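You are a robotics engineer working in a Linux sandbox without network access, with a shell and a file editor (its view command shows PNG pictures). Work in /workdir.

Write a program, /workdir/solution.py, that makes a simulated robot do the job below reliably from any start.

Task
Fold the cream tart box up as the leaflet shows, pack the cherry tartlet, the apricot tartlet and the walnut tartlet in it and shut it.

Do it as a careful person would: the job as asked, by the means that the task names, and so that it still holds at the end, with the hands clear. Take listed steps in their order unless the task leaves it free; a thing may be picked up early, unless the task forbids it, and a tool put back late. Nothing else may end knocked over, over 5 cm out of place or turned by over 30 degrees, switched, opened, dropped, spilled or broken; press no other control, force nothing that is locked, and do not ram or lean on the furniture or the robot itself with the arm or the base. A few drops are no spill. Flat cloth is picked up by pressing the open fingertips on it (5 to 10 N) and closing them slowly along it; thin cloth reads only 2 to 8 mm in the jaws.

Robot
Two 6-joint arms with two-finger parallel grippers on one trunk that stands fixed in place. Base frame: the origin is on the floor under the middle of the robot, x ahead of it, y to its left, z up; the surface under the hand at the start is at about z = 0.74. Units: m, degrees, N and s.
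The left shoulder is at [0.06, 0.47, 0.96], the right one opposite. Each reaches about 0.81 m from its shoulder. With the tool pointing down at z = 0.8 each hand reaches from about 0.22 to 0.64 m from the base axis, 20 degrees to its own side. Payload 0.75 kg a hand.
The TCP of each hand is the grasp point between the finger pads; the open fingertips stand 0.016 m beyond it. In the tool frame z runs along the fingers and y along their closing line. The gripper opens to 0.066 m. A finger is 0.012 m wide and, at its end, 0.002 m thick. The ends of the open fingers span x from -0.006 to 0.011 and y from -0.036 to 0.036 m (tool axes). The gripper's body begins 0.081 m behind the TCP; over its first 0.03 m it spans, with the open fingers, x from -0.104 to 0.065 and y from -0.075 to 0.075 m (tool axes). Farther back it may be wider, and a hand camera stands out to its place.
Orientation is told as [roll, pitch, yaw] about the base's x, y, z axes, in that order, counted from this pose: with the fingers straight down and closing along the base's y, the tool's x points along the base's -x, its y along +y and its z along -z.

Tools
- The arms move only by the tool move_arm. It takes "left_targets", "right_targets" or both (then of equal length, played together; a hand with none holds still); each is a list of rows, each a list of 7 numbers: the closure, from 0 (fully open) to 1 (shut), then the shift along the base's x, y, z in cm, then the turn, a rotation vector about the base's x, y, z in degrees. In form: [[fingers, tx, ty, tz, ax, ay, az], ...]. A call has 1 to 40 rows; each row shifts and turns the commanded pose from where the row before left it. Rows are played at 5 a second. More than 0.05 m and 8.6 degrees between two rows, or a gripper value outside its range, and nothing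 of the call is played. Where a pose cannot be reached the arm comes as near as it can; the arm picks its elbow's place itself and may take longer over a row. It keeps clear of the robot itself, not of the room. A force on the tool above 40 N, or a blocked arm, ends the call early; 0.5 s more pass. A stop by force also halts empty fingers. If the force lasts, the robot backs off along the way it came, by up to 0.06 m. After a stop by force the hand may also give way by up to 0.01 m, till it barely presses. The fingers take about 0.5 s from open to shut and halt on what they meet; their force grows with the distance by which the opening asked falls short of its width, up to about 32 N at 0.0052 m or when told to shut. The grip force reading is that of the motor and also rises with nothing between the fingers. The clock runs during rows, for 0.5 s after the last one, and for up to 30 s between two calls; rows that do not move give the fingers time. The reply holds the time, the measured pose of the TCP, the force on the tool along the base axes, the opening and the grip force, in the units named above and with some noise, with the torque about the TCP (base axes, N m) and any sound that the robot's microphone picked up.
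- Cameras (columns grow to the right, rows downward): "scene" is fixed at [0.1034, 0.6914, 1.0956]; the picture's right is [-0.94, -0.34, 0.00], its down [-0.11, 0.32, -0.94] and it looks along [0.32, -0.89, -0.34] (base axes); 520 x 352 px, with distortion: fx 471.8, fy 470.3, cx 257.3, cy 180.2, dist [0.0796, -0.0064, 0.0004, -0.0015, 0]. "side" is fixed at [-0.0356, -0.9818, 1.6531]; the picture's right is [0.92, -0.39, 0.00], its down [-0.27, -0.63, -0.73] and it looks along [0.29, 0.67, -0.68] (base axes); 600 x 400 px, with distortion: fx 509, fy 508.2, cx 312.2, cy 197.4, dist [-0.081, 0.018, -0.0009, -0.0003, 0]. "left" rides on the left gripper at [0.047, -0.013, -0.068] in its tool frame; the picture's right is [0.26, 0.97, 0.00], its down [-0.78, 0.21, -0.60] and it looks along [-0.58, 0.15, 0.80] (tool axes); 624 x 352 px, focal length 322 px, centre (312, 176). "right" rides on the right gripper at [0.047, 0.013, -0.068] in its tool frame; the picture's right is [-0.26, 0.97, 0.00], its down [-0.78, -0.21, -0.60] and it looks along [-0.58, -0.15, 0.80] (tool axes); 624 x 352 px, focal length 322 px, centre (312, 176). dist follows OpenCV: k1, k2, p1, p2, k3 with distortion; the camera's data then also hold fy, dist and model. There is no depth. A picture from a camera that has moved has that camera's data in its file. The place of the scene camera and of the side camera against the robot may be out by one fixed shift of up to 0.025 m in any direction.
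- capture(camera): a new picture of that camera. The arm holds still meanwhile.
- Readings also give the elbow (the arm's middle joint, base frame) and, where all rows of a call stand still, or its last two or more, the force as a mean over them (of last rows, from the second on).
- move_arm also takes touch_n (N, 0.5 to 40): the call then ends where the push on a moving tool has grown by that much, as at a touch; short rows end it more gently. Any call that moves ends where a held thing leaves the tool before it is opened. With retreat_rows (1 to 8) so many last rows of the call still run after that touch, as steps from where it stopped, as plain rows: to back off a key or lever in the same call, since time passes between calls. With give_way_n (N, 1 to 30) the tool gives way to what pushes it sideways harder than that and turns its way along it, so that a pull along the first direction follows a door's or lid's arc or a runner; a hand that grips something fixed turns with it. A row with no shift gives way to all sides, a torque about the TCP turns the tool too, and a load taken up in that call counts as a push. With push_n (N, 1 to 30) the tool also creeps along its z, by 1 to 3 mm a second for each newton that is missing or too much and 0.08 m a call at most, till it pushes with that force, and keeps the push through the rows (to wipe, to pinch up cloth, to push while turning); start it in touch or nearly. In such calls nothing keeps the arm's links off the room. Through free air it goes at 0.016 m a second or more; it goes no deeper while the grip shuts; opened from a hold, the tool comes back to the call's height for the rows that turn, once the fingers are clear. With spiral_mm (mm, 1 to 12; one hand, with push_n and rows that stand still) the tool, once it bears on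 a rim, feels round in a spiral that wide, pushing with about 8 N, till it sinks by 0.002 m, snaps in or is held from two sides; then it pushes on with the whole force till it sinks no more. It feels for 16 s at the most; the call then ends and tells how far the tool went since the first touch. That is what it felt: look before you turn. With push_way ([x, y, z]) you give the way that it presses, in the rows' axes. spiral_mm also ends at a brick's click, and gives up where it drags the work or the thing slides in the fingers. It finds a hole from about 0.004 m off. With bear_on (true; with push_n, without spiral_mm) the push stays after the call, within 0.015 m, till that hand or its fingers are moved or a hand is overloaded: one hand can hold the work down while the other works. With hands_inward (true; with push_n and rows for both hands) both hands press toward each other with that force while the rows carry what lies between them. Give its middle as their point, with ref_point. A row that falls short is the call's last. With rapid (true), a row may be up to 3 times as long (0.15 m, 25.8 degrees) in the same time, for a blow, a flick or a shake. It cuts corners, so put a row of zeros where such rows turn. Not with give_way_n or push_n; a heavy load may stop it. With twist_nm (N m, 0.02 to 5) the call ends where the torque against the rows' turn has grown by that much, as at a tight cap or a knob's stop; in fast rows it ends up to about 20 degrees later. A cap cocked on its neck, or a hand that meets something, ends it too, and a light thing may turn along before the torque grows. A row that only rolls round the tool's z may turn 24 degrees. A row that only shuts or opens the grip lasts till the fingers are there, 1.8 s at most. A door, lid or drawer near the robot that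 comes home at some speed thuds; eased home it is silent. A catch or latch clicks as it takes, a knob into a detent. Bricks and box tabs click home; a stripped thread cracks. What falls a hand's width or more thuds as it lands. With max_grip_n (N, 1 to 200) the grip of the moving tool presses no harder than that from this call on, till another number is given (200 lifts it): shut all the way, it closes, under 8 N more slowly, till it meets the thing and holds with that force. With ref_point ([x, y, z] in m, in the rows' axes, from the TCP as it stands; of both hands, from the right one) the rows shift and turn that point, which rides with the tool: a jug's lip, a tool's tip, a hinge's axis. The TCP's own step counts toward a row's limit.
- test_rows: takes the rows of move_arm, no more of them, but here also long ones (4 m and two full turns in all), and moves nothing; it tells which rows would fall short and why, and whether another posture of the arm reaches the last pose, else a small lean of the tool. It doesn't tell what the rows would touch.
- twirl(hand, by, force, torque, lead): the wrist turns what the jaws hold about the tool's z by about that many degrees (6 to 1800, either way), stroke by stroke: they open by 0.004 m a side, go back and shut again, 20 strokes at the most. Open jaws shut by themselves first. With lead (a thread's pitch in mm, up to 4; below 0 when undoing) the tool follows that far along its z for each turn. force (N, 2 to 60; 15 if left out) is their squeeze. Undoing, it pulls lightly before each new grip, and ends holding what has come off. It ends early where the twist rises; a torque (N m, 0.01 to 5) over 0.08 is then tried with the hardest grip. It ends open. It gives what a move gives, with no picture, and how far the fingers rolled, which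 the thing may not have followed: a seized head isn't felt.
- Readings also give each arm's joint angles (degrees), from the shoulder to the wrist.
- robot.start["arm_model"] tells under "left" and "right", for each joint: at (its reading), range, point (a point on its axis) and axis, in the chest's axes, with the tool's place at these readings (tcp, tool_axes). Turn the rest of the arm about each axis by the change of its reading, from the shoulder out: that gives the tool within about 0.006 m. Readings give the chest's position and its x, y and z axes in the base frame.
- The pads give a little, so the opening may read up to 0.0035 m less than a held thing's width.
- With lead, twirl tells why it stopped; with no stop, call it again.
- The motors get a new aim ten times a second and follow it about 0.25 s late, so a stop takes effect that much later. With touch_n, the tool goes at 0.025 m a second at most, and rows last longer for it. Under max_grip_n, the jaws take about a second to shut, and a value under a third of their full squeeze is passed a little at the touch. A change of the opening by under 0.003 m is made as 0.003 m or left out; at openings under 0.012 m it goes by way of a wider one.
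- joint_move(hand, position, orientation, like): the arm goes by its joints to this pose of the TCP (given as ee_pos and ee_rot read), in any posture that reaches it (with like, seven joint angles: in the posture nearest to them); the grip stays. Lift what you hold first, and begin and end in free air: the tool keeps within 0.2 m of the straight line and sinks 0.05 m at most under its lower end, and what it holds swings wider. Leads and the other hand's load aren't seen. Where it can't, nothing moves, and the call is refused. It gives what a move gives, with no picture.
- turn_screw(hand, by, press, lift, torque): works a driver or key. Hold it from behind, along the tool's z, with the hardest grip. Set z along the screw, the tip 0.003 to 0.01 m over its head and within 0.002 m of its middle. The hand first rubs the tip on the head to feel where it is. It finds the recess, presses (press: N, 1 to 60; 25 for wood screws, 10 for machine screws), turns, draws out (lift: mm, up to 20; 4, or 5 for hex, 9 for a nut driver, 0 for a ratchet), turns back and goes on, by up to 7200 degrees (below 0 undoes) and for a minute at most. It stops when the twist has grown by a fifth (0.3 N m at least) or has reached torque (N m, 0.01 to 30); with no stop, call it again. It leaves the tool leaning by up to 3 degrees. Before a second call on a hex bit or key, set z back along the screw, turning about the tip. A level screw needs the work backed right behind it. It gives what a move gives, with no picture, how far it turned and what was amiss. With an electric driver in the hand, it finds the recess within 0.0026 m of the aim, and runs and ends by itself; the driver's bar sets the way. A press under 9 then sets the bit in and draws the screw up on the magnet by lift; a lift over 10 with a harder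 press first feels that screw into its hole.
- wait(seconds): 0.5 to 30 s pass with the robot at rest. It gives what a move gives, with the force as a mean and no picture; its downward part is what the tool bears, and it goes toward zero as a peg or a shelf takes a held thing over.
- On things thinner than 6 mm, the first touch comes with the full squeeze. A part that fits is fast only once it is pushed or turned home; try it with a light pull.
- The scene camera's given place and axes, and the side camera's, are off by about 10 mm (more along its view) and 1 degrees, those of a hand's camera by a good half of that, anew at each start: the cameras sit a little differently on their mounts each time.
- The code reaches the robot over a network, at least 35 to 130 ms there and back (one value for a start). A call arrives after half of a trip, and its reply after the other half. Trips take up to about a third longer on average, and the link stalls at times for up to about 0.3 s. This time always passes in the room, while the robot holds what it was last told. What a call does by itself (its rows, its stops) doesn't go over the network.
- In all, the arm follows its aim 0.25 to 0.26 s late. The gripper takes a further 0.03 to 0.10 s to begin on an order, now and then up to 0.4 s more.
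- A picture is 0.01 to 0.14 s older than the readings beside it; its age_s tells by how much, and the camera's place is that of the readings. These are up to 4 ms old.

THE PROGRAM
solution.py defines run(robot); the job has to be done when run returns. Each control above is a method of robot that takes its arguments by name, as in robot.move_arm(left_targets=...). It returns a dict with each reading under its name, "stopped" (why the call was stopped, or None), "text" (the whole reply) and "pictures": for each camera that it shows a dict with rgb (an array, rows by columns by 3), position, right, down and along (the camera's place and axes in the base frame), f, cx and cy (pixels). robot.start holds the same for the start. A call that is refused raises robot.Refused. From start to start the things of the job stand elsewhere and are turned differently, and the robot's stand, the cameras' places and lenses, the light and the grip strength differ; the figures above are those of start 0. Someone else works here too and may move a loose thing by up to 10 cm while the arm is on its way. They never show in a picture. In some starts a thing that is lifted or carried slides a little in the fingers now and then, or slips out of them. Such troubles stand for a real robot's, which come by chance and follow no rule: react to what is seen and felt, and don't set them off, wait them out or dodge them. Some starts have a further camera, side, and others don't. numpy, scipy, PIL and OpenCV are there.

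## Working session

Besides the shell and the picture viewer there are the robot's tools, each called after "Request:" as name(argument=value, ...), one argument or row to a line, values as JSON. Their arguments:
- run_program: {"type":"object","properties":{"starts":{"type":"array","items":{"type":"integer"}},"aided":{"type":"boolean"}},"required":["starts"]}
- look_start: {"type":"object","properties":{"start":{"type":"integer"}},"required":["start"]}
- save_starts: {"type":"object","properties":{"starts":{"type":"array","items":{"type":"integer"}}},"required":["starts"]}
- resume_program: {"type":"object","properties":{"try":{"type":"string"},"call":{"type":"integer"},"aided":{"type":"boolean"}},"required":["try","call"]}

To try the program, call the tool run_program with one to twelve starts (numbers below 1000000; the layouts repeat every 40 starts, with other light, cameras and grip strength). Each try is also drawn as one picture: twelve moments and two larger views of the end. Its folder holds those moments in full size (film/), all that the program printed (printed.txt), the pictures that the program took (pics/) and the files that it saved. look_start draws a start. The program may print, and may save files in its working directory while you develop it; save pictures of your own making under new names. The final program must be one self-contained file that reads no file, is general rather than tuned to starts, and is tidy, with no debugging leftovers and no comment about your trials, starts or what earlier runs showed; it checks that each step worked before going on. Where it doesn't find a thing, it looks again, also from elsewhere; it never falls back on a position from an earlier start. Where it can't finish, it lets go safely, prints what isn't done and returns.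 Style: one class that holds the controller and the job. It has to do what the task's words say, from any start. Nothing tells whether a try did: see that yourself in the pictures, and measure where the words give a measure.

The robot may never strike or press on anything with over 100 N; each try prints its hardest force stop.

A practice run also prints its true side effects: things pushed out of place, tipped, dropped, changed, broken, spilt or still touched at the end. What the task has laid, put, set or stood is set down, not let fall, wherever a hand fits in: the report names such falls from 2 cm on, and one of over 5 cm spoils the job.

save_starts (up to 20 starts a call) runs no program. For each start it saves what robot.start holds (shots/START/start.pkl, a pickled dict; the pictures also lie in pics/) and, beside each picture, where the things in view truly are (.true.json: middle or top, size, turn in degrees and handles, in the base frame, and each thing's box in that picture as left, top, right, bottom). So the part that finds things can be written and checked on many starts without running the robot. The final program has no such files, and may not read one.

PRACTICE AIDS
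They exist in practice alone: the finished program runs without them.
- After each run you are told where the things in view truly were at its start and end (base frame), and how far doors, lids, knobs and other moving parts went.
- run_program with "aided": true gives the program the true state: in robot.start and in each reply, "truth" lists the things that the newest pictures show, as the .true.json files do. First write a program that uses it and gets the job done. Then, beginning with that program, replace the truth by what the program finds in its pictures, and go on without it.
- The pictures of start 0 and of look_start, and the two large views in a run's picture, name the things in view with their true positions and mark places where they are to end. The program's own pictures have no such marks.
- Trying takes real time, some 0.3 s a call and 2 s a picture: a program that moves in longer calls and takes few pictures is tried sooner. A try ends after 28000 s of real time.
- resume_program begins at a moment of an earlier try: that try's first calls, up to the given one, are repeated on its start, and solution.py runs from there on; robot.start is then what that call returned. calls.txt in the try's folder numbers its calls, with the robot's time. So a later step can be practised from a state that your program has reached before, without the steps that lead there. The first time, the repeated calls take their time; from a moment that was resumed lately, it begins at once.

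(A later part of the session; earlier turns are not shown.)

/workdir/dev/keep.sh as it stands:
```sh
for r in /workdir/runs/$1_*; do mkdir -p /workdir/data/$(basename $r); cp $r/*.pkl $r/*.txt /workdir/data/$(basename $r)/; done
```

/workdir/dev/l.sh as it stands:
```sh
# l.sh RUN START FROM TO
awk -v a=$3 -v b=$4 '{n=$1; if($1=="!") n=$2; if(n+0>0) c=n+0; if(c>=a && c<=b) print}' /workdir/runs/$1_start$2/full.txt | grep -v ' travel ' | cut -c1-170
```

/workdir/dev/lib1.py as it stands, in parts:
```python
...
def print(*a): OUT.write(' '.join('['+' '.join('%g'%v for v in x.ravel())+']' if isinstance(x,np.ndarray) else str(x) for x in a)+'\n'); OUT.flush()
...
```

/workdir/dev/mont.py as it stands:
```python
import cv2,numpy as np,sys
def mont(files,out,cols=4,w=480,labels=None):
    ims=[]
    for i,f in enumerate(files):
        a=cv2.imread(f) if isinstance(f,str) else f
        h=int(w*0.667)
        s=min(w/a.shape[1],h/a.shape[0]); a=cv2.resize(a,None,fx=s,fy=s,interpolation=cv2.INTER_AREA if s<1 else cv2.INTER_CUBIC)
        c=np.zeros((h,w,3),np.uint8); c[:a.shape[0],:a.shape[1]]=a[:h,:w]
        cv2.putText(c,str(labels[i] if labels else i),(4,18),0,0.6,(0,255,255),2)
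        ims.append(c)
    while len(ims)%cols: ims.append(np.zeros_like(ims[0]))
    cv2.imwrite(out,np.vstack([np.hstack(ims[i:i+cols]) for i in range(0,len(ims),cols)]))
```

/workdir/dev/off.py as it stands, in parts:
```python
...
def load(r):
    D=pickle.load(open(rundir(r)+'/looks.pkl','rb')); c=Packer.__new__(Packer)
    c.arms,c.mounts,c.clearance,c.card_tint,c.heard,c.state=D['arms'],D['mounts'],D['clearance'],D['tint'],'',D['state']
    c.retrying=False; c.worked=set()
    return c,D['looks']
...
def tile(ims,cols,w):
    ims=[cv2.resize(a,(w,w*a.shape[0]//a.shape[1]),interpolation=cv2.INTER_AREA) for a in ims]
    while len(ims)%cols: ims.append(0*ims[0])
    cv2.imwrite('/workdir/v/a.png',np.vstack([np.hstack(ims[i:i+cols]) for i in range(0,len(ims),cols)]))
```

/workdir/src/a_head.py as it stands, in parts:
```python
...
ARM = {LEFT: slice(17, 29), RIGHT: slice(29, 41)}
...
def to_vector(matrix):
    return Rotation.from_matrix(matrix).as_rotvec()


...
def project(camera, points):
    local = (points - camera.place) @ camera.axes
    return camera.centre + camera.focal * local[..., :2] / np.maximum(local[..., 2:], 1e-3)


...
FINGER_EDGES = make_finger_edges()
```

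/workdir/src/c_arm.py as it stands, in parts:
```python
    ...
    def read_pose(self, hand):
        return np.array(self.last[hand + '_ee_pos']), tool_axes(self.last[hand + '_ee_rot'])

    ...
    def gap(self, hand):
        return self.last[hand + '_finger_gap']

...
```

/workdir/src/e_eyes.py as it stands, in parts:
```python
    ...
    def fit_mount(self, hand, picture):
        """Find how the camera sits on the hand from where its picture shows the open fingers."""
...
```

Request:
run_program(
  starts=[244,230,231],
  aided=true,
)

```text
start 244: the program ran to its end; ended at 116 s after 52 calls; force stops 0; side effects: none; picture: runs/101_start244/film.png
truly, at the start (base frame, m): cream tart box middle [0.335, -0.226, 0.741], turned -178.0 degrees; cherry tartlet middle [0.405, 0.057, 0.754], turned -30.0 degrees; cream tart box inside top [0.335, -0.228, 0.743], turned -178.0 degrees; apricot tartlet middle [0.449, 0.126, 0.754], turned 10.0 degrees; walnut tartlet middle [0.493, 0.196, 0.754], turned 50.0 degrees; black baking tray middle [0.449, 0.126, 0.746], turned -30.0 degrees; cream tart box front wall middle [0.331, -0.109, 0.741], turned to -0.0 degrees (shut 90.0, open 0.0); cream tart box left side middle [0.457, -0.222, 0.741], turned to 0.0 degrees (shut 90.0, open 0.0); cream tart box wall top middle [0.33, -0.081, 0.741], turned to -0.0 degrees (shut 90.0, open 0.0); cream tart box left front ear middle [0.453, -0.105, 0.741], turned to -0.0 degrees (shut 90.0, open 0.0); cream tart box inner wall middle [0.329, -0.053, 0.741], turned to 0.0 degrees (shut 90.0, open 0.0); cream tart box back wall middle [0.339, -0.343, 0.741], turned to -0.0 degrees (shut 90.0, open 0.0); cream tart box right side middle [0.212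, -0.23, 0.741], turned to 0.0 degrees (shut 90.0, open 0.0); cream tart box right front ear middle [0.208, -0.113, 0.741], turned to -0.0 degrees (shut 90.0, open 0.0); cream tart box left back ear middle [0.461, -0.338, 0.741], turned to 0.0 degrees (shut 90.0, open 0.0); tart box leaflet middle [0.64, -0.326, 0.873], turned -101.0 degrees
truly, at the end (base frame, m): cream tart box middle [0.395, -0.233, 0.742], turned 169.0 degrees; cherry tartlet middle [0.405, 0.057, 0.754], turned -30.0 degrees; cream tart box inside top [0.395, -0.235, 0.743], turned 169.0 degrees; apricot tartlet middle [0.449, 0.126, 0.754], turned 10.0 degrees; walnut tartlet middle [0.493, 0.196, 0.754], turned 50.0 degrees; cream tart box left back ear middle [0.474, -0.366, 0.766], turned to -1.3 degrees (shut 90.0, open 0.0); cream tart box back wall middle [0.373, -0.348, 0.742], turned to -0.0 degrees (shut 90.0, open 0.0); cream tart box lid middle [0.353, -0.458, 0.741], turned to 0.0 degrees (shut 90.0, open 0.0); cream tart box left lid wing middle [0.463, -0.482, 0.742], turned to 0.1 degrees (shut 90.0, open 0.0); cream tart box left side middle [0.495, -0.252, 0.766], turned to 80.2 degrees (shut 90.0, open 0.0); cream tart box right back ear middle [0.253, -0.325, 0.742], turned to 0.2 degrees (shut 90.0, open 0.0); tart box leaflet middle [0.64, -0.326, 0.873], turned -101.0 degrees; cream tart box right lid wing middle [0.242, -0.44, 0.742], turned to 0.1 degrees (shut 90.0, open 0.0); cream tart box lid flap middle [0.333, -0.563, 0.742], turned to 0.0 degrees (shut 90.0, open 0.0); cream tart box right side middle [0.274, -0.211, 0.742], turned to 0.1 degrees (shut 90.0, open 0.0); black baking tray middle [0.449, 0.126, 0.746], turned -30.0 degrees
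truly, parts that move: cream tart box front wall turns from 90 (shut) to 0 (open) degrees: -0 at the start, -0 to 0.6 on the way, 0.1 at the end; cream tart box left side turns from 90 (shut) to 0 (open) degrees: 0 at the start, 0 to 135.8 on the way, 80.2 at the end; cream tart box wall top turns from 90 (shut) to 0 (open) degrees: -0 at the start, -0 to -0 on the way, 0 at the end; cream tart box left front ear turns from 90 (shut) to 0 (open) degrees: -0 at the start, -1.9 to -0 on the way, -1.3 at the end; cream tart box inner wall turns from 90 (shut) to 0 (open) degrees: 0 at the start, 0 to 0 on the way, -0 at the end; cream tart box back wall turns from 90 (shut) to 0 (open) degrees: -0 at the start, -0.5 to -0 on the way, -0 at the end; cream tart box right side turns from 90 (shut) to 0 (open) degrees: 0 at the start, 0 to 0.1 on the way, 0.1 at the end; cream tart box right front ear turns from 90 (shut) to 0 (open) degrees: -0 at the start, -0 to -0 on the way, 0 at the end

start 230: the program ran to its end; ended at 112 s after 63 calls; force stops 2, the hardest at 50 N; side effects: none; picture: runs/101_start230/film.png
truly, at the start (base frame, m): cream tart box middle [0.39, -0.19, 0.741], turned -180.0 degrees; cherry tartlet middle [0.412, 0.078, 0.754], turned -19.0 degrees; cream tart box inside top [0.39, -0.192, 0.743], turned -180.0 degrees; apricot tartlet middle [0.443, 0.154, 0.754], turned 21.0 degrees; walnut tartlet middle [0.474, 0.23, 0.754], turned 61.0 degrees; cream tart box right side middle [0.267, -0.19, 0.741], turned to 0.0 degrees (shut 90.0, open 0.0); cream tart box back wall middle [0.39, -0.307, 0.741], turned to -0.0 degrees (shut 90.0, open 0.0); cream tart box front wall middle [0.39, -0.073, 0.741], turned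 to -0.0 degrees (shut 90.0, open 0.0); cream tart box left side middle [0.513, -0.19, 0.741], turned to 0.0 degrees (shut 90.0, open 0.0); cream tart box right back ear middle [0.268, -0.306, 0.741], turned to 0.0 degrees (shut 90.0, open 0.0); cream tart box wall top middle [0.39, -0.045, 0.741], turned to -0.0 degrees (shut 90.0, open 0.0); cream tart box right front ear middle [0.268, -0.073, 0.741], turned to -0.0 degrees (shut 90.0, open 0.0); cream tart box left back ear middle [0.513, -0.306, 0.741], turned to 0.0 degrees (shut 90.0, open 0.0); cream tart box inner wall middle [0.39, -0.017, 0.741], turned to 0.0 degrees (shut 90.0, open 0.0); cream tart box left front ear middle [0.513, -0.073, 0.741], turned to -0.0 degrees (shut 90.0, open 0.0); cream tart box lid middle [0.39, -0.418, 0.741], turned to 0.0 degrees (shut 90.0, open 0.0)
truly, at the end (base frame, m): cream tart box middle [0.321, -0.178, 0.742], turned 179.0 degrees; cherry tartlet middle [0.412, 0.078, 0.754], turned -19.0 degrees; cream tart box inside top [0.321, -0.18, 0.743], turned 179.0 degrees; apricot tartlet middle [0.443, 0.154, 0.754], turned 21.0 degrees; walnut tartlet middle [0.474, 0.23, 0.754], turned 61.0 degrees; cream tart box back wall middle [0.319, -0.295, 0.742], turned to 0.1 degrees (shut 90.0, open 0.0); cream tart box lid middle [0.317, -0.406, 0.742], turned to -0.1 degrees (shut 90.0, open 0.0); cream tart box left back ear middle [0.441, -0.296, 0.742], turned to -0.0 degrees (shut 90.0, open 0.0); cream tart box right back ear middle [0.196, -0.292, 0.742], turned to 0.1 degrees (shut 90.0, open 0.0); cream tart box left lid wing middle [0.429, -0.412, 0.742], turned to 0.0 degrees (shut 90.0, open 0.0); cream tart box right lid wing middle [0.204, -0.408, 0.742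], turned to 0.0 degrees (shut 90.0, open 0.0); cream tart box left side middle [0.443, -0.18, 0.742], turned to 0.0 degrees (shut 90.0, open 0.0); cream tart box right side middle [0.198, -0.176, 0.742], turned to 0.1 degrees (shut 90.0, open 0.0); cream tart box lid flap middle [0.315, -0.513, 0.742], turned to 0.0 degrees (shut 90.0, open 0.0); black baking tray middle [0.443, 0.154, 0.746], turned -19.0 degrees; cream tart box front wall middle [0.323, -0.061, 0.742], turned to 0.0 degrees (shut 90.0, open 0.0)
truly, parts that move: cream tart box right side turns from 90 (shut) to 0 (open) degrees: 0 at the start, 0 to 0.1 on the way, 0.1 at the end; cream tart box back wall turns from 90 (shut) to 0 (open) degrees: -0 at the start, -0 to 0.1 on the way, 0.1 at the end; cream tart box front wall turns from 90 (shut) to 0 (open) degrees: -0 at the start, -0 to 0.2 on the way, 0 at the end; cream tart box left side turns from 90 (shut) to 0 (open) degrees: 0 at the start, 0 to 8.2 on the way, 0 at the end; cream tart box right back ear turns from 90 (shut) to 0 (open) degrees: 0 at the start, 0 to 0.1 on the way, 0.1 at the end; cream tart box wall top turns from 90 (shut) to 0 (open) degrees: -0 at the start, -0 to -0 on the way, -0 at the end; cream tart box right front ear turns from 90 (shut) to 0 (open) degrees: -0 at the start, -0 to -0 on the way, 0 at the end; cream tart box left back ear turns from 90 (shut) to 0 (open) degrees: 0 at the start, -0.6 to 0.1 on the way, -0 at the end

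start 231: the program ran to its end; ended at 126 s after 59 calls; force stops 0; side effects: none; picture: runs/101_start231/film.png
truly, at the start (base frame, m): cream tart box middle [0.357, -0.037, 0.741], turned -164.0 degrees; cherry tartlet middle [0.27, 0.222, 0.754], turned -12.0 degrees; cream tart box inside top [0.358, -0.038, 0.743], turned -164.0 degrees; apricot tartlet middle [0.291, 0.302, 0.754], turned 28.0 degrees; walnut tartlet middle [0.312, 0.381, 0.754], turned 68.0 degrees; cream tart box front wall middle [0.324, 0.075, 0.741], turned to -0.0 degrees (shut 90.0, open 0.0); cream tart box right front ear middle [0.207, 0.042, 0.741], turned to -0.0 degrees (shut 90.0, open 0.0); cream tart box right side middle [0.24, -0.071, 0.741], turned to 0.0 degrees (shut 90.0, open 0.0); cream tart box wall top middle [0.316, 0.103, 0.741], turned to -0.0 degrees (shut 90.0, open 0.0); black baking tray middle [0.291, 0.302, 0.746], turned -12.0 degrees; cream tart box inner wall middle [0.309, 0.129, 0.741], turned to 0.0 degrees (shut 90.0, open 0.0); cream tart box left front ear middle [0.442, 0.111, 0.741], turned to -0.0 degrees (shut 90.0, open 0.0); cream tart box back wall middle [0.39, -0.149, 0.741], turned to -0.0 degrees (shut 90.0, open 0.0); cream tart box left side middle [0.475, -0.002, 0.741], turned to 0.0 degrees (shut 90.0, open 0.0); cream tart box right back ear middle [0.273, -0.183, 0.741], turned to 0.0 degrees (shut 90.0, open 0.0); cream tart box left back ear middle [0.508, -0.114, 0.741], turned to 0.0 degrees (shut 90.0, open 0.0)
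truly, at the end (base frame, m): cream tart box middle [0.407, -0.229, 0.742], turned 170.0 degrees; cherry tartlet middle [0.27, 0.222, 0.754], turned -12.0 degrees; cream tart box inside top [0.406, -0.231, 0.743], turned 170.0 degrees; apricot tartlet middle [0.291, 0.302, 0.754], turned 28.0 degrees; walnut tartlet middle [0.312, 0.381, 0.754], turned 68.0 degrees; cream tart box left back ear middle [0.487, -0.362, 0.766], turned to -1.3 degrees (shut 90.0, open 0.0); cream tart box back wall middle [0.386, -0.344, 0.741], turned to -0.0 degrees (shut 90.0, open 0.0); cream tart box lid middle [0.366, -0.454, 0.741], turned to 0.0 degrees (shut 90.0, open 0.0); black baking tray middle [0.291, 0.302, 0.746], turned -12.0 degrees; cream tart box left side middle [0.507, -0.247, 0.766], turned to 80.1 degrees (shut 90.0, open 0.0); cream tart box left lid wing middle [0.476, -0.477, 0.742], turned to 0.0 degrees (shut 90.0, open 0.0); cream tart box right back ear middle [0.265, -0.322, 0.742], turned to 0.3 degrees (shut 90.0, open 0.0); cream tart box right lid wing middle [0.255, -0.437, 0.742], turned to 0.2 degrees (shut 90.0, open 0.0); cream tart box lid flap middle [0.347, -0.559, 0.742], turned to 0.0 degrees (shut 90.0, open 0.0); cream tart box right side middle [0.286, -0.207, 0.742], turned to 0.4 degrees (shut 90.0, open 0.0); cream tart box left front ear middle [0.528, -0.132, 0.766], turned to -1.3 degrees (shut 90.0, open 0.0)
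truly, parts that move: cream tart box front wall turns from 90 (shut) to 0 (open) degrees: -0 at the start, -0 to 0.6 on the way, 0.3 at the end; cream tart box right front ear turns from 90 (shut) to 0 (open) degrees: -0 at the start, -0 to -0 on the way, 0 at the end; cream tart box right side turns from 90 (shut) to 0 (open) degrees: 0 at the start, 0 to 0.4 on the way, 0.4 at the end; cream tart box wall top turns from 90 (shut) to 0 (open) degrees: -0 at the start, -0 to -0 on the way, -0 at the end; cream tart box inner wall turns from 90 (shut) to 0 (open) degrees: 0 at the start, 0 to 0 on the way, -0 at the end; cream tart box left front ear turns from 90 (shut) to 0 (open) degrees: -0 at the start, -2 to 0.1 on the way, -1.3 at the end; cream tart box back wall turns from 90 (shut) to 0 (open) degrees: -0 at the start, -0.9 to 0.2 on the way, -0 at the end; cream tart box left side turns from 90 (shut) to 0 (open) degrees: 0 at the start, 0 to 135.9 on the way, 80.1 at the end
```

```bash
cd /workdir && sh dev/keep.sh 101; sh dev/l.sh 101 230 19 62; echo; sh dev/l.sh 101 244 17 52
```

```text
19 LOOK r  126/133 [-4.1 -0.7 0.2] 
20 come_down r [-2 -61 12] e [-2 -1 -1] F [0 1 1] g 66.1 | [4 1 0]   
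21 settle r [1 -60 13] e [1 0 0] F [-4 -2 1] g 66.1 | [4 1 0]   
22 drag_blan r [13 -60 12] e [13 0 9] F [13 -1 28] g 63.5 | [24 -1 0]   
23 lift_off r [14 -58 53] e [1 2 0] F [-1 -1 -2] g 66.1 | [22 0 0]   
25 LOOK r  205/229 [-4.3 -1 0.1] 
27 LOOK r  73/75 [-4.8 -0.3 0.1] 
28 come_down r [129 -115 12] e [-2 -1 -2] F [1 0 4] g 47.0 | [5 0 0]   
29 settle r [131 -114 13] e [0 0 0] F [-5 -3 1] g 47.0 | [5 0 0]   
30 pinch_up r [133 -113 11] e [2 1 8] F [-3 -1 18] g 45.5 | [5 0 0]   
31 pinch_up r [125 -113 11] e [9 1 7] F [9 2 4] g 48.1 | [5 0 0]   
32 pinch_up r [125 -114 11] e [8 0 8] F [4 -2 11] g 48.4 | [5 0 0]   
33 pinch_up r [125 -114 11] e [8 0 8] F [8 -1 9] g 48.8 | [5 0 0]   
34 pinch_up r [125 -114 11] e [8 0 8] F [10 0 9] g 48.8 | [5 0 0]   
35 pinch_up r [126 -114 11] e [1 0 9] F [0 0 27] g 47.9 | [5 0 0]   
36 pinch_up r [123 -114 10] e [-3 0 8] F [-1 0 31] g 40.1 | [5 0 0]   
  ! 37 stopped in row 3 (right hand): the force on the tool passed its limit at 45 N (the reading  
38 pinch_up r [122 -114 12] e [0 0 0] F [-4 -2 2] g 40.1 | [3 0 0]   
39 pinch_up r [136 -113 14] e [7 1 9] F [-8 -3 21] g 53.6 | [1 0 0]   
40 lift_off r [129 -115 25] e [1 -1 -4] F [0 0 -3] g 53.1 | [-2 0 -1]   
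While trying to raise the far side: stopped in row 3 (right hand): the force on the tool passed its limit at 45 N (the readings are from after the stop); the commanded po
41 withdraw r [124 -116 84] e [0 -1 -1] F [-1 0 -2] g 66.1 | [-2 0 -1]   
44 LOOK r  188/205 [-3.4 -1.6 0.5] 
47 LOOK r  76/78 [-4.6 -0.6 0.6] 
48 come_down r [130 -113 12] e [-1 1 -2] F [0 -1 3] g 47.0 | [5 1 -1]   
49 pinch_up r [131 -114 11] e [0 0 8] F [-5 -1 20] g 44.8 | [5 1 -1]   
50 pinch_up r [124 -114 11] e [7 0 8] F [8 1 2] g 47.9 | [5 1 -1]   
51 pinch_up r [124 -114 11] e [7 0 7] F [7 0 9] g 48.2 | [5 1 -1]   
52 pinch_up r [122 -114 11] e [6 0 7] F [6 0 9] g 48.6 | [5 1 -1]   
53 pinch_up r [122 -114 11] e [6 0 7] F [7 -2 9] g 48.4 | [5 1 -1]   
54 pinch_up r [125 -114 11] e [2 0 9] F [2 0 26] g 47.7 | [5 1 -1]   
55 pinch_up r [122 -114 11] e [-1 0 9] F [-1 0 28] g 42.7 | [6 1 -1]   
56 pinch_up r [121 -114 13] e [-1 0 9] F [1 -1 29] g 42.7 | [6 2 -1]  fs=8 
  ! 57 stopped in row 3 (right hand): the force on the tool passed its limit at 50 N (the reading  
58 pinch_up r [117 -113 15] e [0 0 0] F [-4 -2 2] g 35.8 | [7 2 -1]  fs=0 
59 lift_off r [120 -112 38] e [3 1 -1] F [0 -1 -3] g 0.5 | [7 2 -1]   
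While trying to raise the far side: stopped in row 3 (right hand): the force on the tool passed its limit at 50 N (the readings are from after the stop); the commanded po
60 withdraw r [112 -116 98] e [-1 -4 0] F [0 0 -3] g 16.6 | [7 2 -1]   

S0 @17 t35 [335 -226 2] err[-2 1 0] 
19 LOOK r  136/136 [-1.8 0.9 0] 
20 come_down r [-1 -60 12] e [-1 0 -1] F [1 1 2] g 66.1 | [2 -1 0]   
21 drag_blan r [-1 -62 3] e [-1 -2 0] F [6 -2 12] g 66.1 | [15 -6 1]   
22 lift_off r [-1 -60 53] e [0 2 0] F [-1 0 -3] g 66.1 | [13 -6 1]   
24 LOOK r  194/216 [-0.6 0.1 0.3] 
26 LOOK r  66/71 [-1.4 0.8 0.3] 
27 come_down r [130 -114 12] e [-1 0 -1] F [1 0 2] g 47.1 | [1 -1 0]   
28 pinch_up r [132 -113 3] e [1 1 0] F [-3 -2 1] g 47.1 | [1 -1 0]   
29 pinch_up r [114 -114 3] e [-2 0 0] F [5 2 -3] g 47.1 | [-5 -1 -1]   
30 pinch_up r [114 -115 2] e [-1 -1 0] F [5 1 11] g 47.1 | [-5 -1 0]  fbe=2 
31 pinch_up r [113 -115 1] e [-1 -1 -1] F [4 -1 11] g 43.7 | [-7 0 -1]  fbe=-0 
32 pinch_up r [112 -115 3] e [-1 -1 -1] F [8 4 9] g 43.3 | [-8 0 -1]  fs=6 
33 pinch_up r [110 -116 7] e [-2 -2 -1] F [6 2 11] g 43.3 | [-7 1 -2]  fs=16 
34 pinch_up r [107 -116 12] e [-3 -2 -1] F [-2 -3 23] g 43.3 | [-5 3 -3]  fs=29 fbe=-2 
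36 pinch_up r [106 -116 14] e [-3 -2 -1] F [-1 -4 25] g 43.3 | [-7 2 -3]  fs=36 
38 pinch_up r [114 -114 12] e [-1 0 0] F [-3 -2 2] g 53.6 | [-9 -1 0]  fs=19 fbe=-1 
39 lift_off r [115 -113 38] e [0 1 0] F [-1 0 -2] g 53.6 | [-8 -2 -1]  fbe=1 
41 LOOK r  88/92 [-1 1.7 -0.1] fs+3~1
42 come_down r [119 -49 17] e [-2 1 -1] F [1 0 2] g 65.7 | [1 -2 0]   
43 settle r [121 -48 19] e [0 2 1] F [0 0 -3] g 65.7 | [1 -2 0]   
44 settle r [121 -48 19] e [0 2 1] F [5 4 -2] g 65.7 | [1 -2 0]   
45 settle r [120 -51 17] e [-1 -1 -1] F [0 0 2] g 65.7 | [1 -2 0]   
46 bend_side r [73 -50 26] e [0 0 1] F [1 0 4] g 2.3 | [5 -1 -2]  fs=136 fbe=-1 
48 bend_side r [102 -49 37] e [1 1 2] F [-3 -2 1] g 1.9 | [2 -3 0]  fs=83 
49 carry_box r [213 -119 36] e [0 0 1] F [-6 -1 0] g 1.9 | [126 -52 -14]   
50 let_go r [107 -48 76] e [0 2 2] F [-1 1 -3] g 30.0 | [2 -3 -1]  fs=80 
52 LOOK r  187/188 [-1.1 -0.1 0.4] 
S1 @52 t116 [395 -233 -11] err[-1 0 0] fs=80
```

```bash
cd /workdir && python3 - <<'E'
import cv2,numpy as np
p='runs/100_start244/'
a=[cv2.imread(p+f'pics/{n}_right.png') for n in ('036','059','070')]
import glob
f=sorted(glob.glob(p+'film/*'))
b=[cv2.resize(cv2.imread(f[i])[150:350,100:455],(624,352),interpolation=cv2.INTER_CUBIC) for i in (4,5,6)]
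m=np.vstack([np.hstack(a),np.hstack(b)])
cv2.imwrite('/tmp/m.png',np.uint8(255*(m/255.)**0.7))
E
```

```text
(no output)
```

View /tmp/m.png

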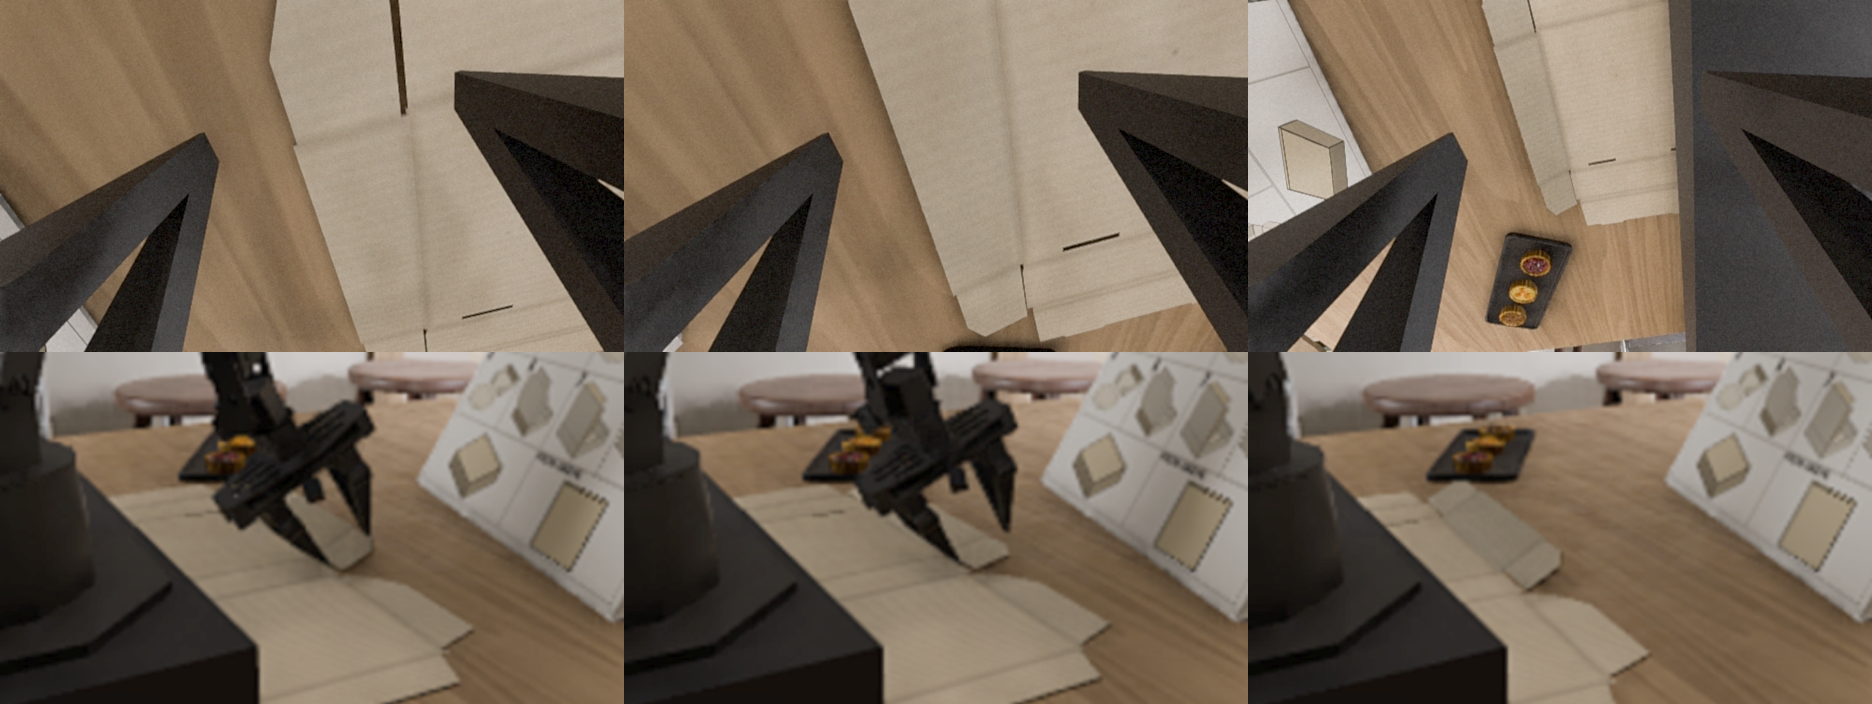

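```bash
cd /workdir && cat dev/refit.py | head -40; cat dev/off.py | head -40; ls data | wc -l; ls data | sed 's/_.*//' | uniq -c | tail -30 | tr '\n' ' '
```

```text
# refit.py RUN/START[:a-b] ... : refit each look from its logged prior, print those that are off
exec(open('/workdir/dev/off.py').read())
for a in sys.argv[1:]:
    r,_,ns=a.partition(':'); c,K=load(r); t0=time.time()
    for k in K:
        if ns and not any(int(x.split('-')[0])<=k['n']<=int(x.split('-')[-1]) for x in ns.split(',')): continue
        ok=replay(c,k); f=c.view.fit; e=(f.state[:17]-k['truth'])*np.r_[1e3,1e3,[57.3]*15]; sd=57.3*np.sqrt(np.diag(f.doubt))
        if ns or not ok or f.share<0.85 or np.abs(e[3:]).max()>4: print(r,k['n'],k['h'][0],ok,'%d/%d'%(f.found.sum(),f.sought.sum()),e[:3].round(),' '.join('%s%+.0f~%.0f'%(n,v,s) for n,v,s in zip(SH,e[3:],sd[3:]) if abs(v)>2.5))
    print(r,'%.0f s'%(time.time()-t0))
import pickle,types,numpy as np,glob,json,time,sys
src=''.join(open(f).read() for f in sorted(glob.glob('/workdir/src/*.py')))
open('/tmp/whole.py','w').write(src); exec(compile(src,'/tmp/whole.py','exec'))
np.set_printoptions(suppress=True,linewidth=200,precision=3)
def packer(n=8):
    st=pickle.load(open(f'/workdir/shots/{n}/start.pkl','rb'))
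    return Packer(types.SimpleNamespace(start=st,capture=lambda camera:st))
def draw(c,view,rgb,state,k=2):
    im=cv2.resize((255*(rgb[...,::-1]/255.)**0.8).astype(np.uint8),None,fx=k,fy=k,interpolation=cv2.INTER_CUBIC)
    m=cv2.resize(np.isnan(view.cream).astype(np.uint8),None,fx=k,fy=k,interpolation=cv2.INTER_NEAREST)>0; im[m]=im[m]*0.7+(50,0,0)
    e=c.outline(view,state,np.ones(15,bool))
    if e.count:
        o,f=c.find_steps(view.cream,e,np.maximum(0.0015*e.scale,2))
        for p,n,ok in zip(e.pixel,e.normal,f>0.12):
            a=(p+0.5)*k-0.5; cv2.line(im,tuple(int(v) for v in a*16),tuple(int(v) for v in (a+2*k*n)*16),(0,200,0) if ok else (0,0,255),1,cv2.LINE_AA,4)
    return im
sys.path.insert(0,'/workdir/dev')
from mont import mont
SH=['fw','wt','iw','bw','lid','fl','fs','ffe','fbe','fwg','ns','nfe','nbe','nwg']
def rundir(r): return (glob.glob(f'/workdir/runs/{r.replace("/","_start")}')+glob.glob(f'/workdir/data/{r.replace("/","_start")}'))[0]
def load(r):
    D=pickle.load(open(rundir(r)+'/looks.pkl','rb')); c=Packer.__new__(Packer)
    c.arms,c.mounts,c.clearance,c.card_tint,c.heard,c.state=D['arms'],D['mounts'],D['clearance'],D['tint'],'',D['state']
    c.retrying=False; c.worked=set()
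    return c,D['looks']
def replay(c,k,fit=True):
    c.last=k['last']; c.robot=types.SimpleNamespace(capture=lambda camera:k['last']); c.state,c.doubt=k['state'].copy(),k['doubt'].copy()
    if fit: return c.look(k['h'],k['reach'])
    c.view=c.photograph(k['h']); c.view.fit=types.SimpleNamespace(state=k['post']); c.view.state=k['post']; c.state=k['post'].copy()
def tile(ims,cols,w):
    ims=[cv2.resize(a,(w,w*a.shape[0]//a.shape[1]),interpolation=cv2.INTER_AREA) for a in ims]
    while len(ims)%cols: ims.append(0*ims[0])
    cv2.imwrite('/workdir/v/a.png',np.vstack([np.hstack(ims[i:i+cols]) for i in range(0,len(ims),cols)]))
100
      1 060       1 061       1 062       1 063       1 064       1 065       1 066       1 067       1 068       1 069       4 071      10 072       3 073       4 074       6 076       6 079       8 080      10 081       4 083       5 087       5 088      10 090       1 092       1 093       2 095       4 097       4 098       3 101 
```

```bash
cd /workdir && cat > dev/g1.py <<'E'
exec(open('/workdir/dev/off.py').read())
for r in sys.argv[1:]:
    c,K=load(r); M=dict(c.mounts); ims=[]
    for k in K:
        h=k['h']; c.last=k['last']; p=k['last']['pictures'][h]
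        if c.gap(h)<0.064: continue
        c.mounts=dict(M); c.fit_mount(h,p); m=c.mounts[h]
        tcp,ax=c.read_pose(h); g=ax.T@(p['position']-tcp); ga=ax.T@np.column_stack([p['right'],p['down'],p['along']])
        print(r,k['n'],h[0],((m.place-g)*1e3).round(1),np.degrees(to_vector(m.axes@ga.T)).round(2),p['f'],(k['post'][ARM[h]]*1e3).round(0))
        if len(ims)<6 and h=='right':
            im=cv2.resize((255*(p['rgb'][...,::-1]/255.)**0.6).astype(np.uint8),None,fx=2,fy=2)
            for q in project(M[h],FINGER_EDGES.point): cv2.circle(im,tuple(int(v) for v in (q+.5)*2),2,(0,255,0),-1)
            ims.append(im)
    if r==sys.argv[1]: tile(ims[:4],2,900)
E
python3 dev/g1.py 101/230 101/244 101/231
```

```text
101/230 3 r [16.3 -5.1 -1.8] [ 0.21  0.16 -1.33] 322.3 [  0.  -4.  -3. -14.  18.   2.  -0.   0.   3.   0.  -0.  -0.]
101/230 5 r [15.7 -5.2 -2.2] [ 0.26  0.22 -1.5 ] 322.3 [ 0. -1. -5. -7. 14. 45.  0.  0.  5.  0.  0. -0.]
101/230 7 r [ 18.3  -0.7 -10.1] [-0.12  0.24  0.11] 322.3 [ 1.  1. -5. -9. 17. 42. -0. -0.  6.  0.  3. -1.]
101/230 9 r [ 18.1  -0.9 -10.1] [-0.22  0.38  0.17] 322.3 [ 1.  1. -4. -8. 15. 45. -0. -0.  7.  0.  3. -1.]
101/230 12 l [-2.6  2.4 -2.7] [-0.34 -0.01  0.16] 322.3 [ -7.   1.   1.  44.  20. -18.   1.   1.   0.   0.   0.  -0.]
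101/230 14 l [-2.2  2.9 -2.9] [-0.25 -0.08  0.21] 322.3 [-14.   1.   0.  47.  23. -31.   1.  -1.   0.   0.   0.  -0.]
101/230 16 l [-2.4  2.7 -3.1] [-0.18 -0.03  0.19] 322.3 [-14.  -2.  -1.  47.  26. -30.   1.  -1.  -0.  -0.   0.   0.]
101/230 19 r [ 18.3  -0.6 -10.2] [-0.06  0.38  0.09] 322.3 [ 5. -0. -0. -9. 16. 48. -1.  0.  8.  1.  3. -1.]
101/230 25 r [15.8 -2.7 -3.9] [ 0.31 -0.03 -0.02] 322.3 [  5.  -2.   1. -10.  18.  49.  -1.   1.   7.   1.   3.  -1.]
101/230 27 r [ 18.6  -0.8 -10.1] [-0.13  0.31  0.09] 322.3 [ 2. -3. -0. -9. 20. 44. -1.  1.  7.  1.  3. -1.]
101/230 44 r [18.6 -0.7 -9.8] [-0.01  0.23  0.15] 322.3 [  2.  -3.   0. -10.  21.  45.  -1.   1.   7.   1.   3.  -1.]
101/230 47 r [ 18.2  -0.7 -10.1] [-0.15  0.29  0.09] 322.3 [ 1. -4.  0. -9. 21. 41. -1.  1.  6.  1.  3. -1.]
101/230 63 r [15.6 -2.9 -3.8] [ 0.34 -0.06 -0.11] 322.3 [ 1. -4.  1. -9. 22. 41. -1.  1.  6.  1.  3. -1.]
101/244 3 r [-3.7 -5.7  6.3] [ 0.02 -0.14 -0.2 ] 322.3 [ 0.  2.  1. 10. -8. -1.  0.  0. -2. -0.  0.  0.]
101/244 5 r [-3.3 -5.7  6.6] [ 0.07 -0.34 -0.36] 322.3 [-0.  3. -1. 18. -5. -1.  0.  0. -0. -0.  0.  0.]
101/244 7 r [-3.4 -5.3  6.3] [ 0.22 -0.3  -0.28] 322.3 [-0.  3. -1. 18. -4. -1. -0.  0.  0. -1. -0. -0.]
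101/244 9 r [-3.6 -5.8  6.4] [ 0.05 -0.18 -0.22] 322.3 [-0.  5.  0. 19. -7. -3. -0.  0.  1. -1.  0. -0.]
101/244 12 l [ 1.9  1.6 -0.3] [-0.03  0.01 -0.34] 322.3 [-13.  -1.  -0.  49.  -1.  31.   1.   1.   0.   0.   0.  -0.]
101/244 14 l [ 1.9  1.7 -0.2] [ 0.03  0.05 -0.31] 322.3 [-15.  -1.  -0.  49.   2.  27.   1.   1.  -0.  -0.   0.   0.]
101/244 16 l [2.  2.1 0.2] [ 0.1   0.07 -0.25] 322.3 [-11.  -5.  -3.  46.   8.  33.   1.   0.  -1.  -0.   0.   1.]
101/244 19 r [-3.5 -6.3  6.2] [-0.   -0.22 -0.28] 322.3 [ 0.  5.  1. 19. -6. -2. -1. -0.  1. -1. -0. -0.]
101/244 24 r [-2.7 -4.5  3.1] [-0.2  -0.16  0.05] 322.3 [ 0.  4.  0. 18. -5. -3. -1. -0.  1. -1.  0. -0.]
101/244 26 r [-3.6 -5.9  6.3] [ 0.02 -0.23 -0.37] 322.3 [-2.  2.  1. 19. -3. -7. -1.  0.  1. -1.  0. -0.]
101/244 41 r [-3.2 -6.   5.9] [ 0.01 -0.26 -0.45] 322.3 [-2.  1.  1. 19. -3. -6. -1.  0.  1. -1.  0. -0.]
101/244 52 r [-3.4 -5.7  6.3] [ 0.21 -0.16 -0.21] 322.3 [-2.  2.  1. 19. -3. -7. -1.  0.  1. -1.  0. -0.]
101/231 3 r [-8.5  0.3  5.1] [ 0.27 -0.28 -0.79] 322.3 [ -0.   1.   1. -17.  16.   3.   0.  -0.  -0.  -0.  -0.   0.]
101/231 5 r [-8.7  0.1  5. ] [ 0.21 -0.25 -0.78] 322.3 [ -0.   1.   2. -19.  19. -13.  -0.  -0.  -0.  -0.   0.   0.]
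101/231 7 r [-8.7  0.3  4.9] [ 0.3  -0.2  -0.75] 322.3 [ -0.   0.   2. -23.  20. -11.  -0.  -0.  -0.  -0.   0.   0.]
101/231 9 r [-8.5  0.5  5. ] [ 0.24 -0.33 -0.76] 322.3 [ -0.  -0.   1. -24.  23. -10.  -0.  -0.  -1.  -0.   0.   0.]
101/231 12 l [ 4.6 -6.6 -6.3] [-0.04  0.22 -0.18] 322.3 [10.  2.  0. -9. -1. 27. -1. -3. -0. -0. -0.  0.]
101/231 14 l [ 4.4 -6.7 -6.1] [-0.11  0.19 -0.28] 322.3 [10.  5. -1. -9. -2. 27. -1. -3.  1. -0. -0. -0.]
101/231 16 l [ 4.5 -6.4 -6.2] [-0.07  0.25 -0.2 ] 322.3 [10.  2. -5. -8.  4. 27. -0. -3. -1. -0. -0.  0.]
101/231 19 r [-8.8  0.2  5.1] [ 0.18 -0.29 -0.84] 322.3 [  6.   1.   1. -27.  22.  -4.   0.   3.  -1.  -0.   0.   0.]
101/231 25 r [-9.5  0.6  4.3] [ 0.04  0.02 -0.09] 322.3 [  7.   1.   1. -27.  23.  -3.   0.   3.  -1.  -0.   0.   0.]
101/231 27 r [-8.5  0.4  5.4] [ 0.26 -0.32 -0.76] 322.3 [  4.   1.   0. -27.  24.  -7.   0.   4.  -1.  -0.   0.   0.]
101/231 33 r [-9.6  0.1  4.9] [ 0.15 -0.02 -0.17] 322.3 [  5.   1.  -0. -27.  24.  -7.   0.   4.  -1.  -0.   0.   0.]
101/231 35 r [-8.6  0.1  5. ] [ 0.22 -0.3  -0.8 ] 322.3 [  2.   1.  -1. -27.  25. -13.   1.   4.  -1.  -1.   0.  -0.]
101/231 50 r [-8.4  0.2  4.5] [ 0.21 -0.3  -0.81] 322.3 [  2.   1.  -0. -28.  25. -12.   1.   4.  -1.  -1.   1.  -0.]
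101/231 59 r [-8.6  0.2  5.1] [ 0.29 -0.27 -0.78] 322.3 [  2.   1.  -0. -28.  25. -12.   1.   4.  -1.  -1.   1.  -0.]
```

View /workdir/v/a.png

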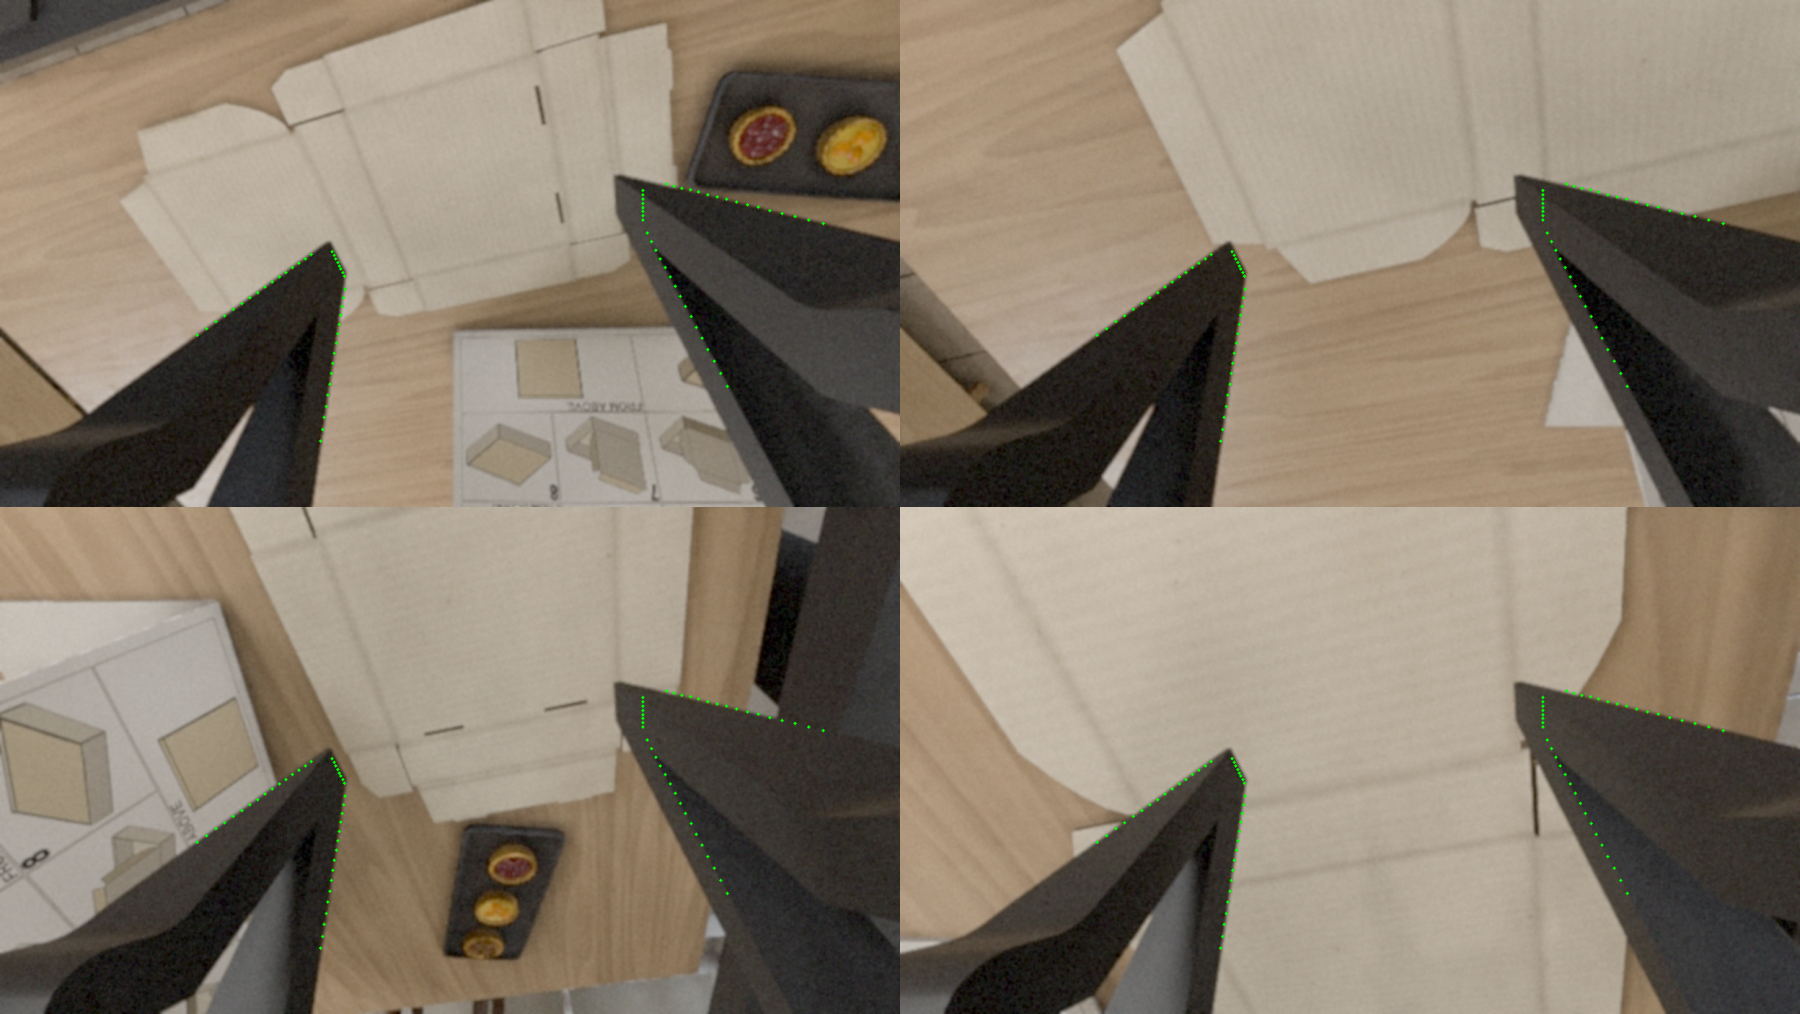

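```bash
cd /workdir && nproc; ls runs | sed 's/_.*//' | uniq -c | tr '\n' ' '; ls shots | wc -l; cat runs/100_start244/pics/004_right.json; cat runs/100_start244/pics/000_right.json; grep -n "fit_mount" -r src; cat dev/ed.py
```

```text
2
      1 003       3 004       1 005       1 006       1 007       1 008       1 009       1 010       1 011       1 012       1 013       3 014       1 015       1 016       1 017       1 018       1 019       1 020       1 021       1 022       1 023       1 024       1 025       1 026       1 027       1 028       1 029       1 030       1 031       1 032       1 033       1 034       1 035       1 036       1 037       1 038       1 039       1 040       1 041       1 042       1 043       1 044       1 045       1 046       1 047       1 048       1 049       1 050       1 051       1 052       1 053       1 054       1 055       1 056       1 057       1 058       1 059       1 060       1 061       1 062       1 063       1 064       1 065       1 066       1 067       1 068       1 069       2 070       4 071      10 072       3 073       4 074       1 075       6 076       1 077       1 078       6 079       8 080      10 081       2 082       4 083       1 084       1 085       1 086       5 087       5 088       1 089      10 090      10 091       1 092       1 093      10 094       2 095       1 096       4 097       4 098      10 099      12 100       3 101 40
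{"position": [0.2264, -0.1395, 1.1682], "right": [0.2568, 0.9662, -0.0252], "down": [0.8235, -0.2051, 0.5291], "along": [0.506, -0.1567, -0.8482], "f": 322.3, "cx": 312.0, "cy": 176.0, "age_s": 0.025}{"position": [0.3294, -0.168, 1.0741], "right": [0.2501, 0.968, -0.0197], "down": [0.7875, -0.1916, 0.5857], "along": [0.5633, -0.1621, -0.8102], "f": 322.3, "cx": 312.0, "cy": 176.0, "age_s": 0.038}src/e_eyes.py:25:    def fit_mount(self, hand, picture):
src/e_eyes.py:70:            self.fit_mount(hand, picture)
import re,glob
def find(a):
    fs=[f for f in glob.glob('/workdir/src/*.py') if a in open(f).read()]
    assert len(fs)==1,(fs,a); return fs[0]
def sub(a,b,n=1):
    f=find(a); s=open(f).read(); assert n==0 or s.count(a)==n,(s.count(a),a); open(f,'w').write(s.replace(a,b))
def method(name,text):
    f=find('\n    def %s('%name); s=open(f).read(); a=s.index('\n    def %s('%name)+1
    m=re.search(r'\n\n(    def |    @|    # ---|\S)',s[a:]); b=a+m.start()+1 if m else len(s)
    text=text.strip('\n')
    open(f,'w').write(s[:a]+text+'\n'+s[b:] if text else s[:a-1]+s[b:])
```

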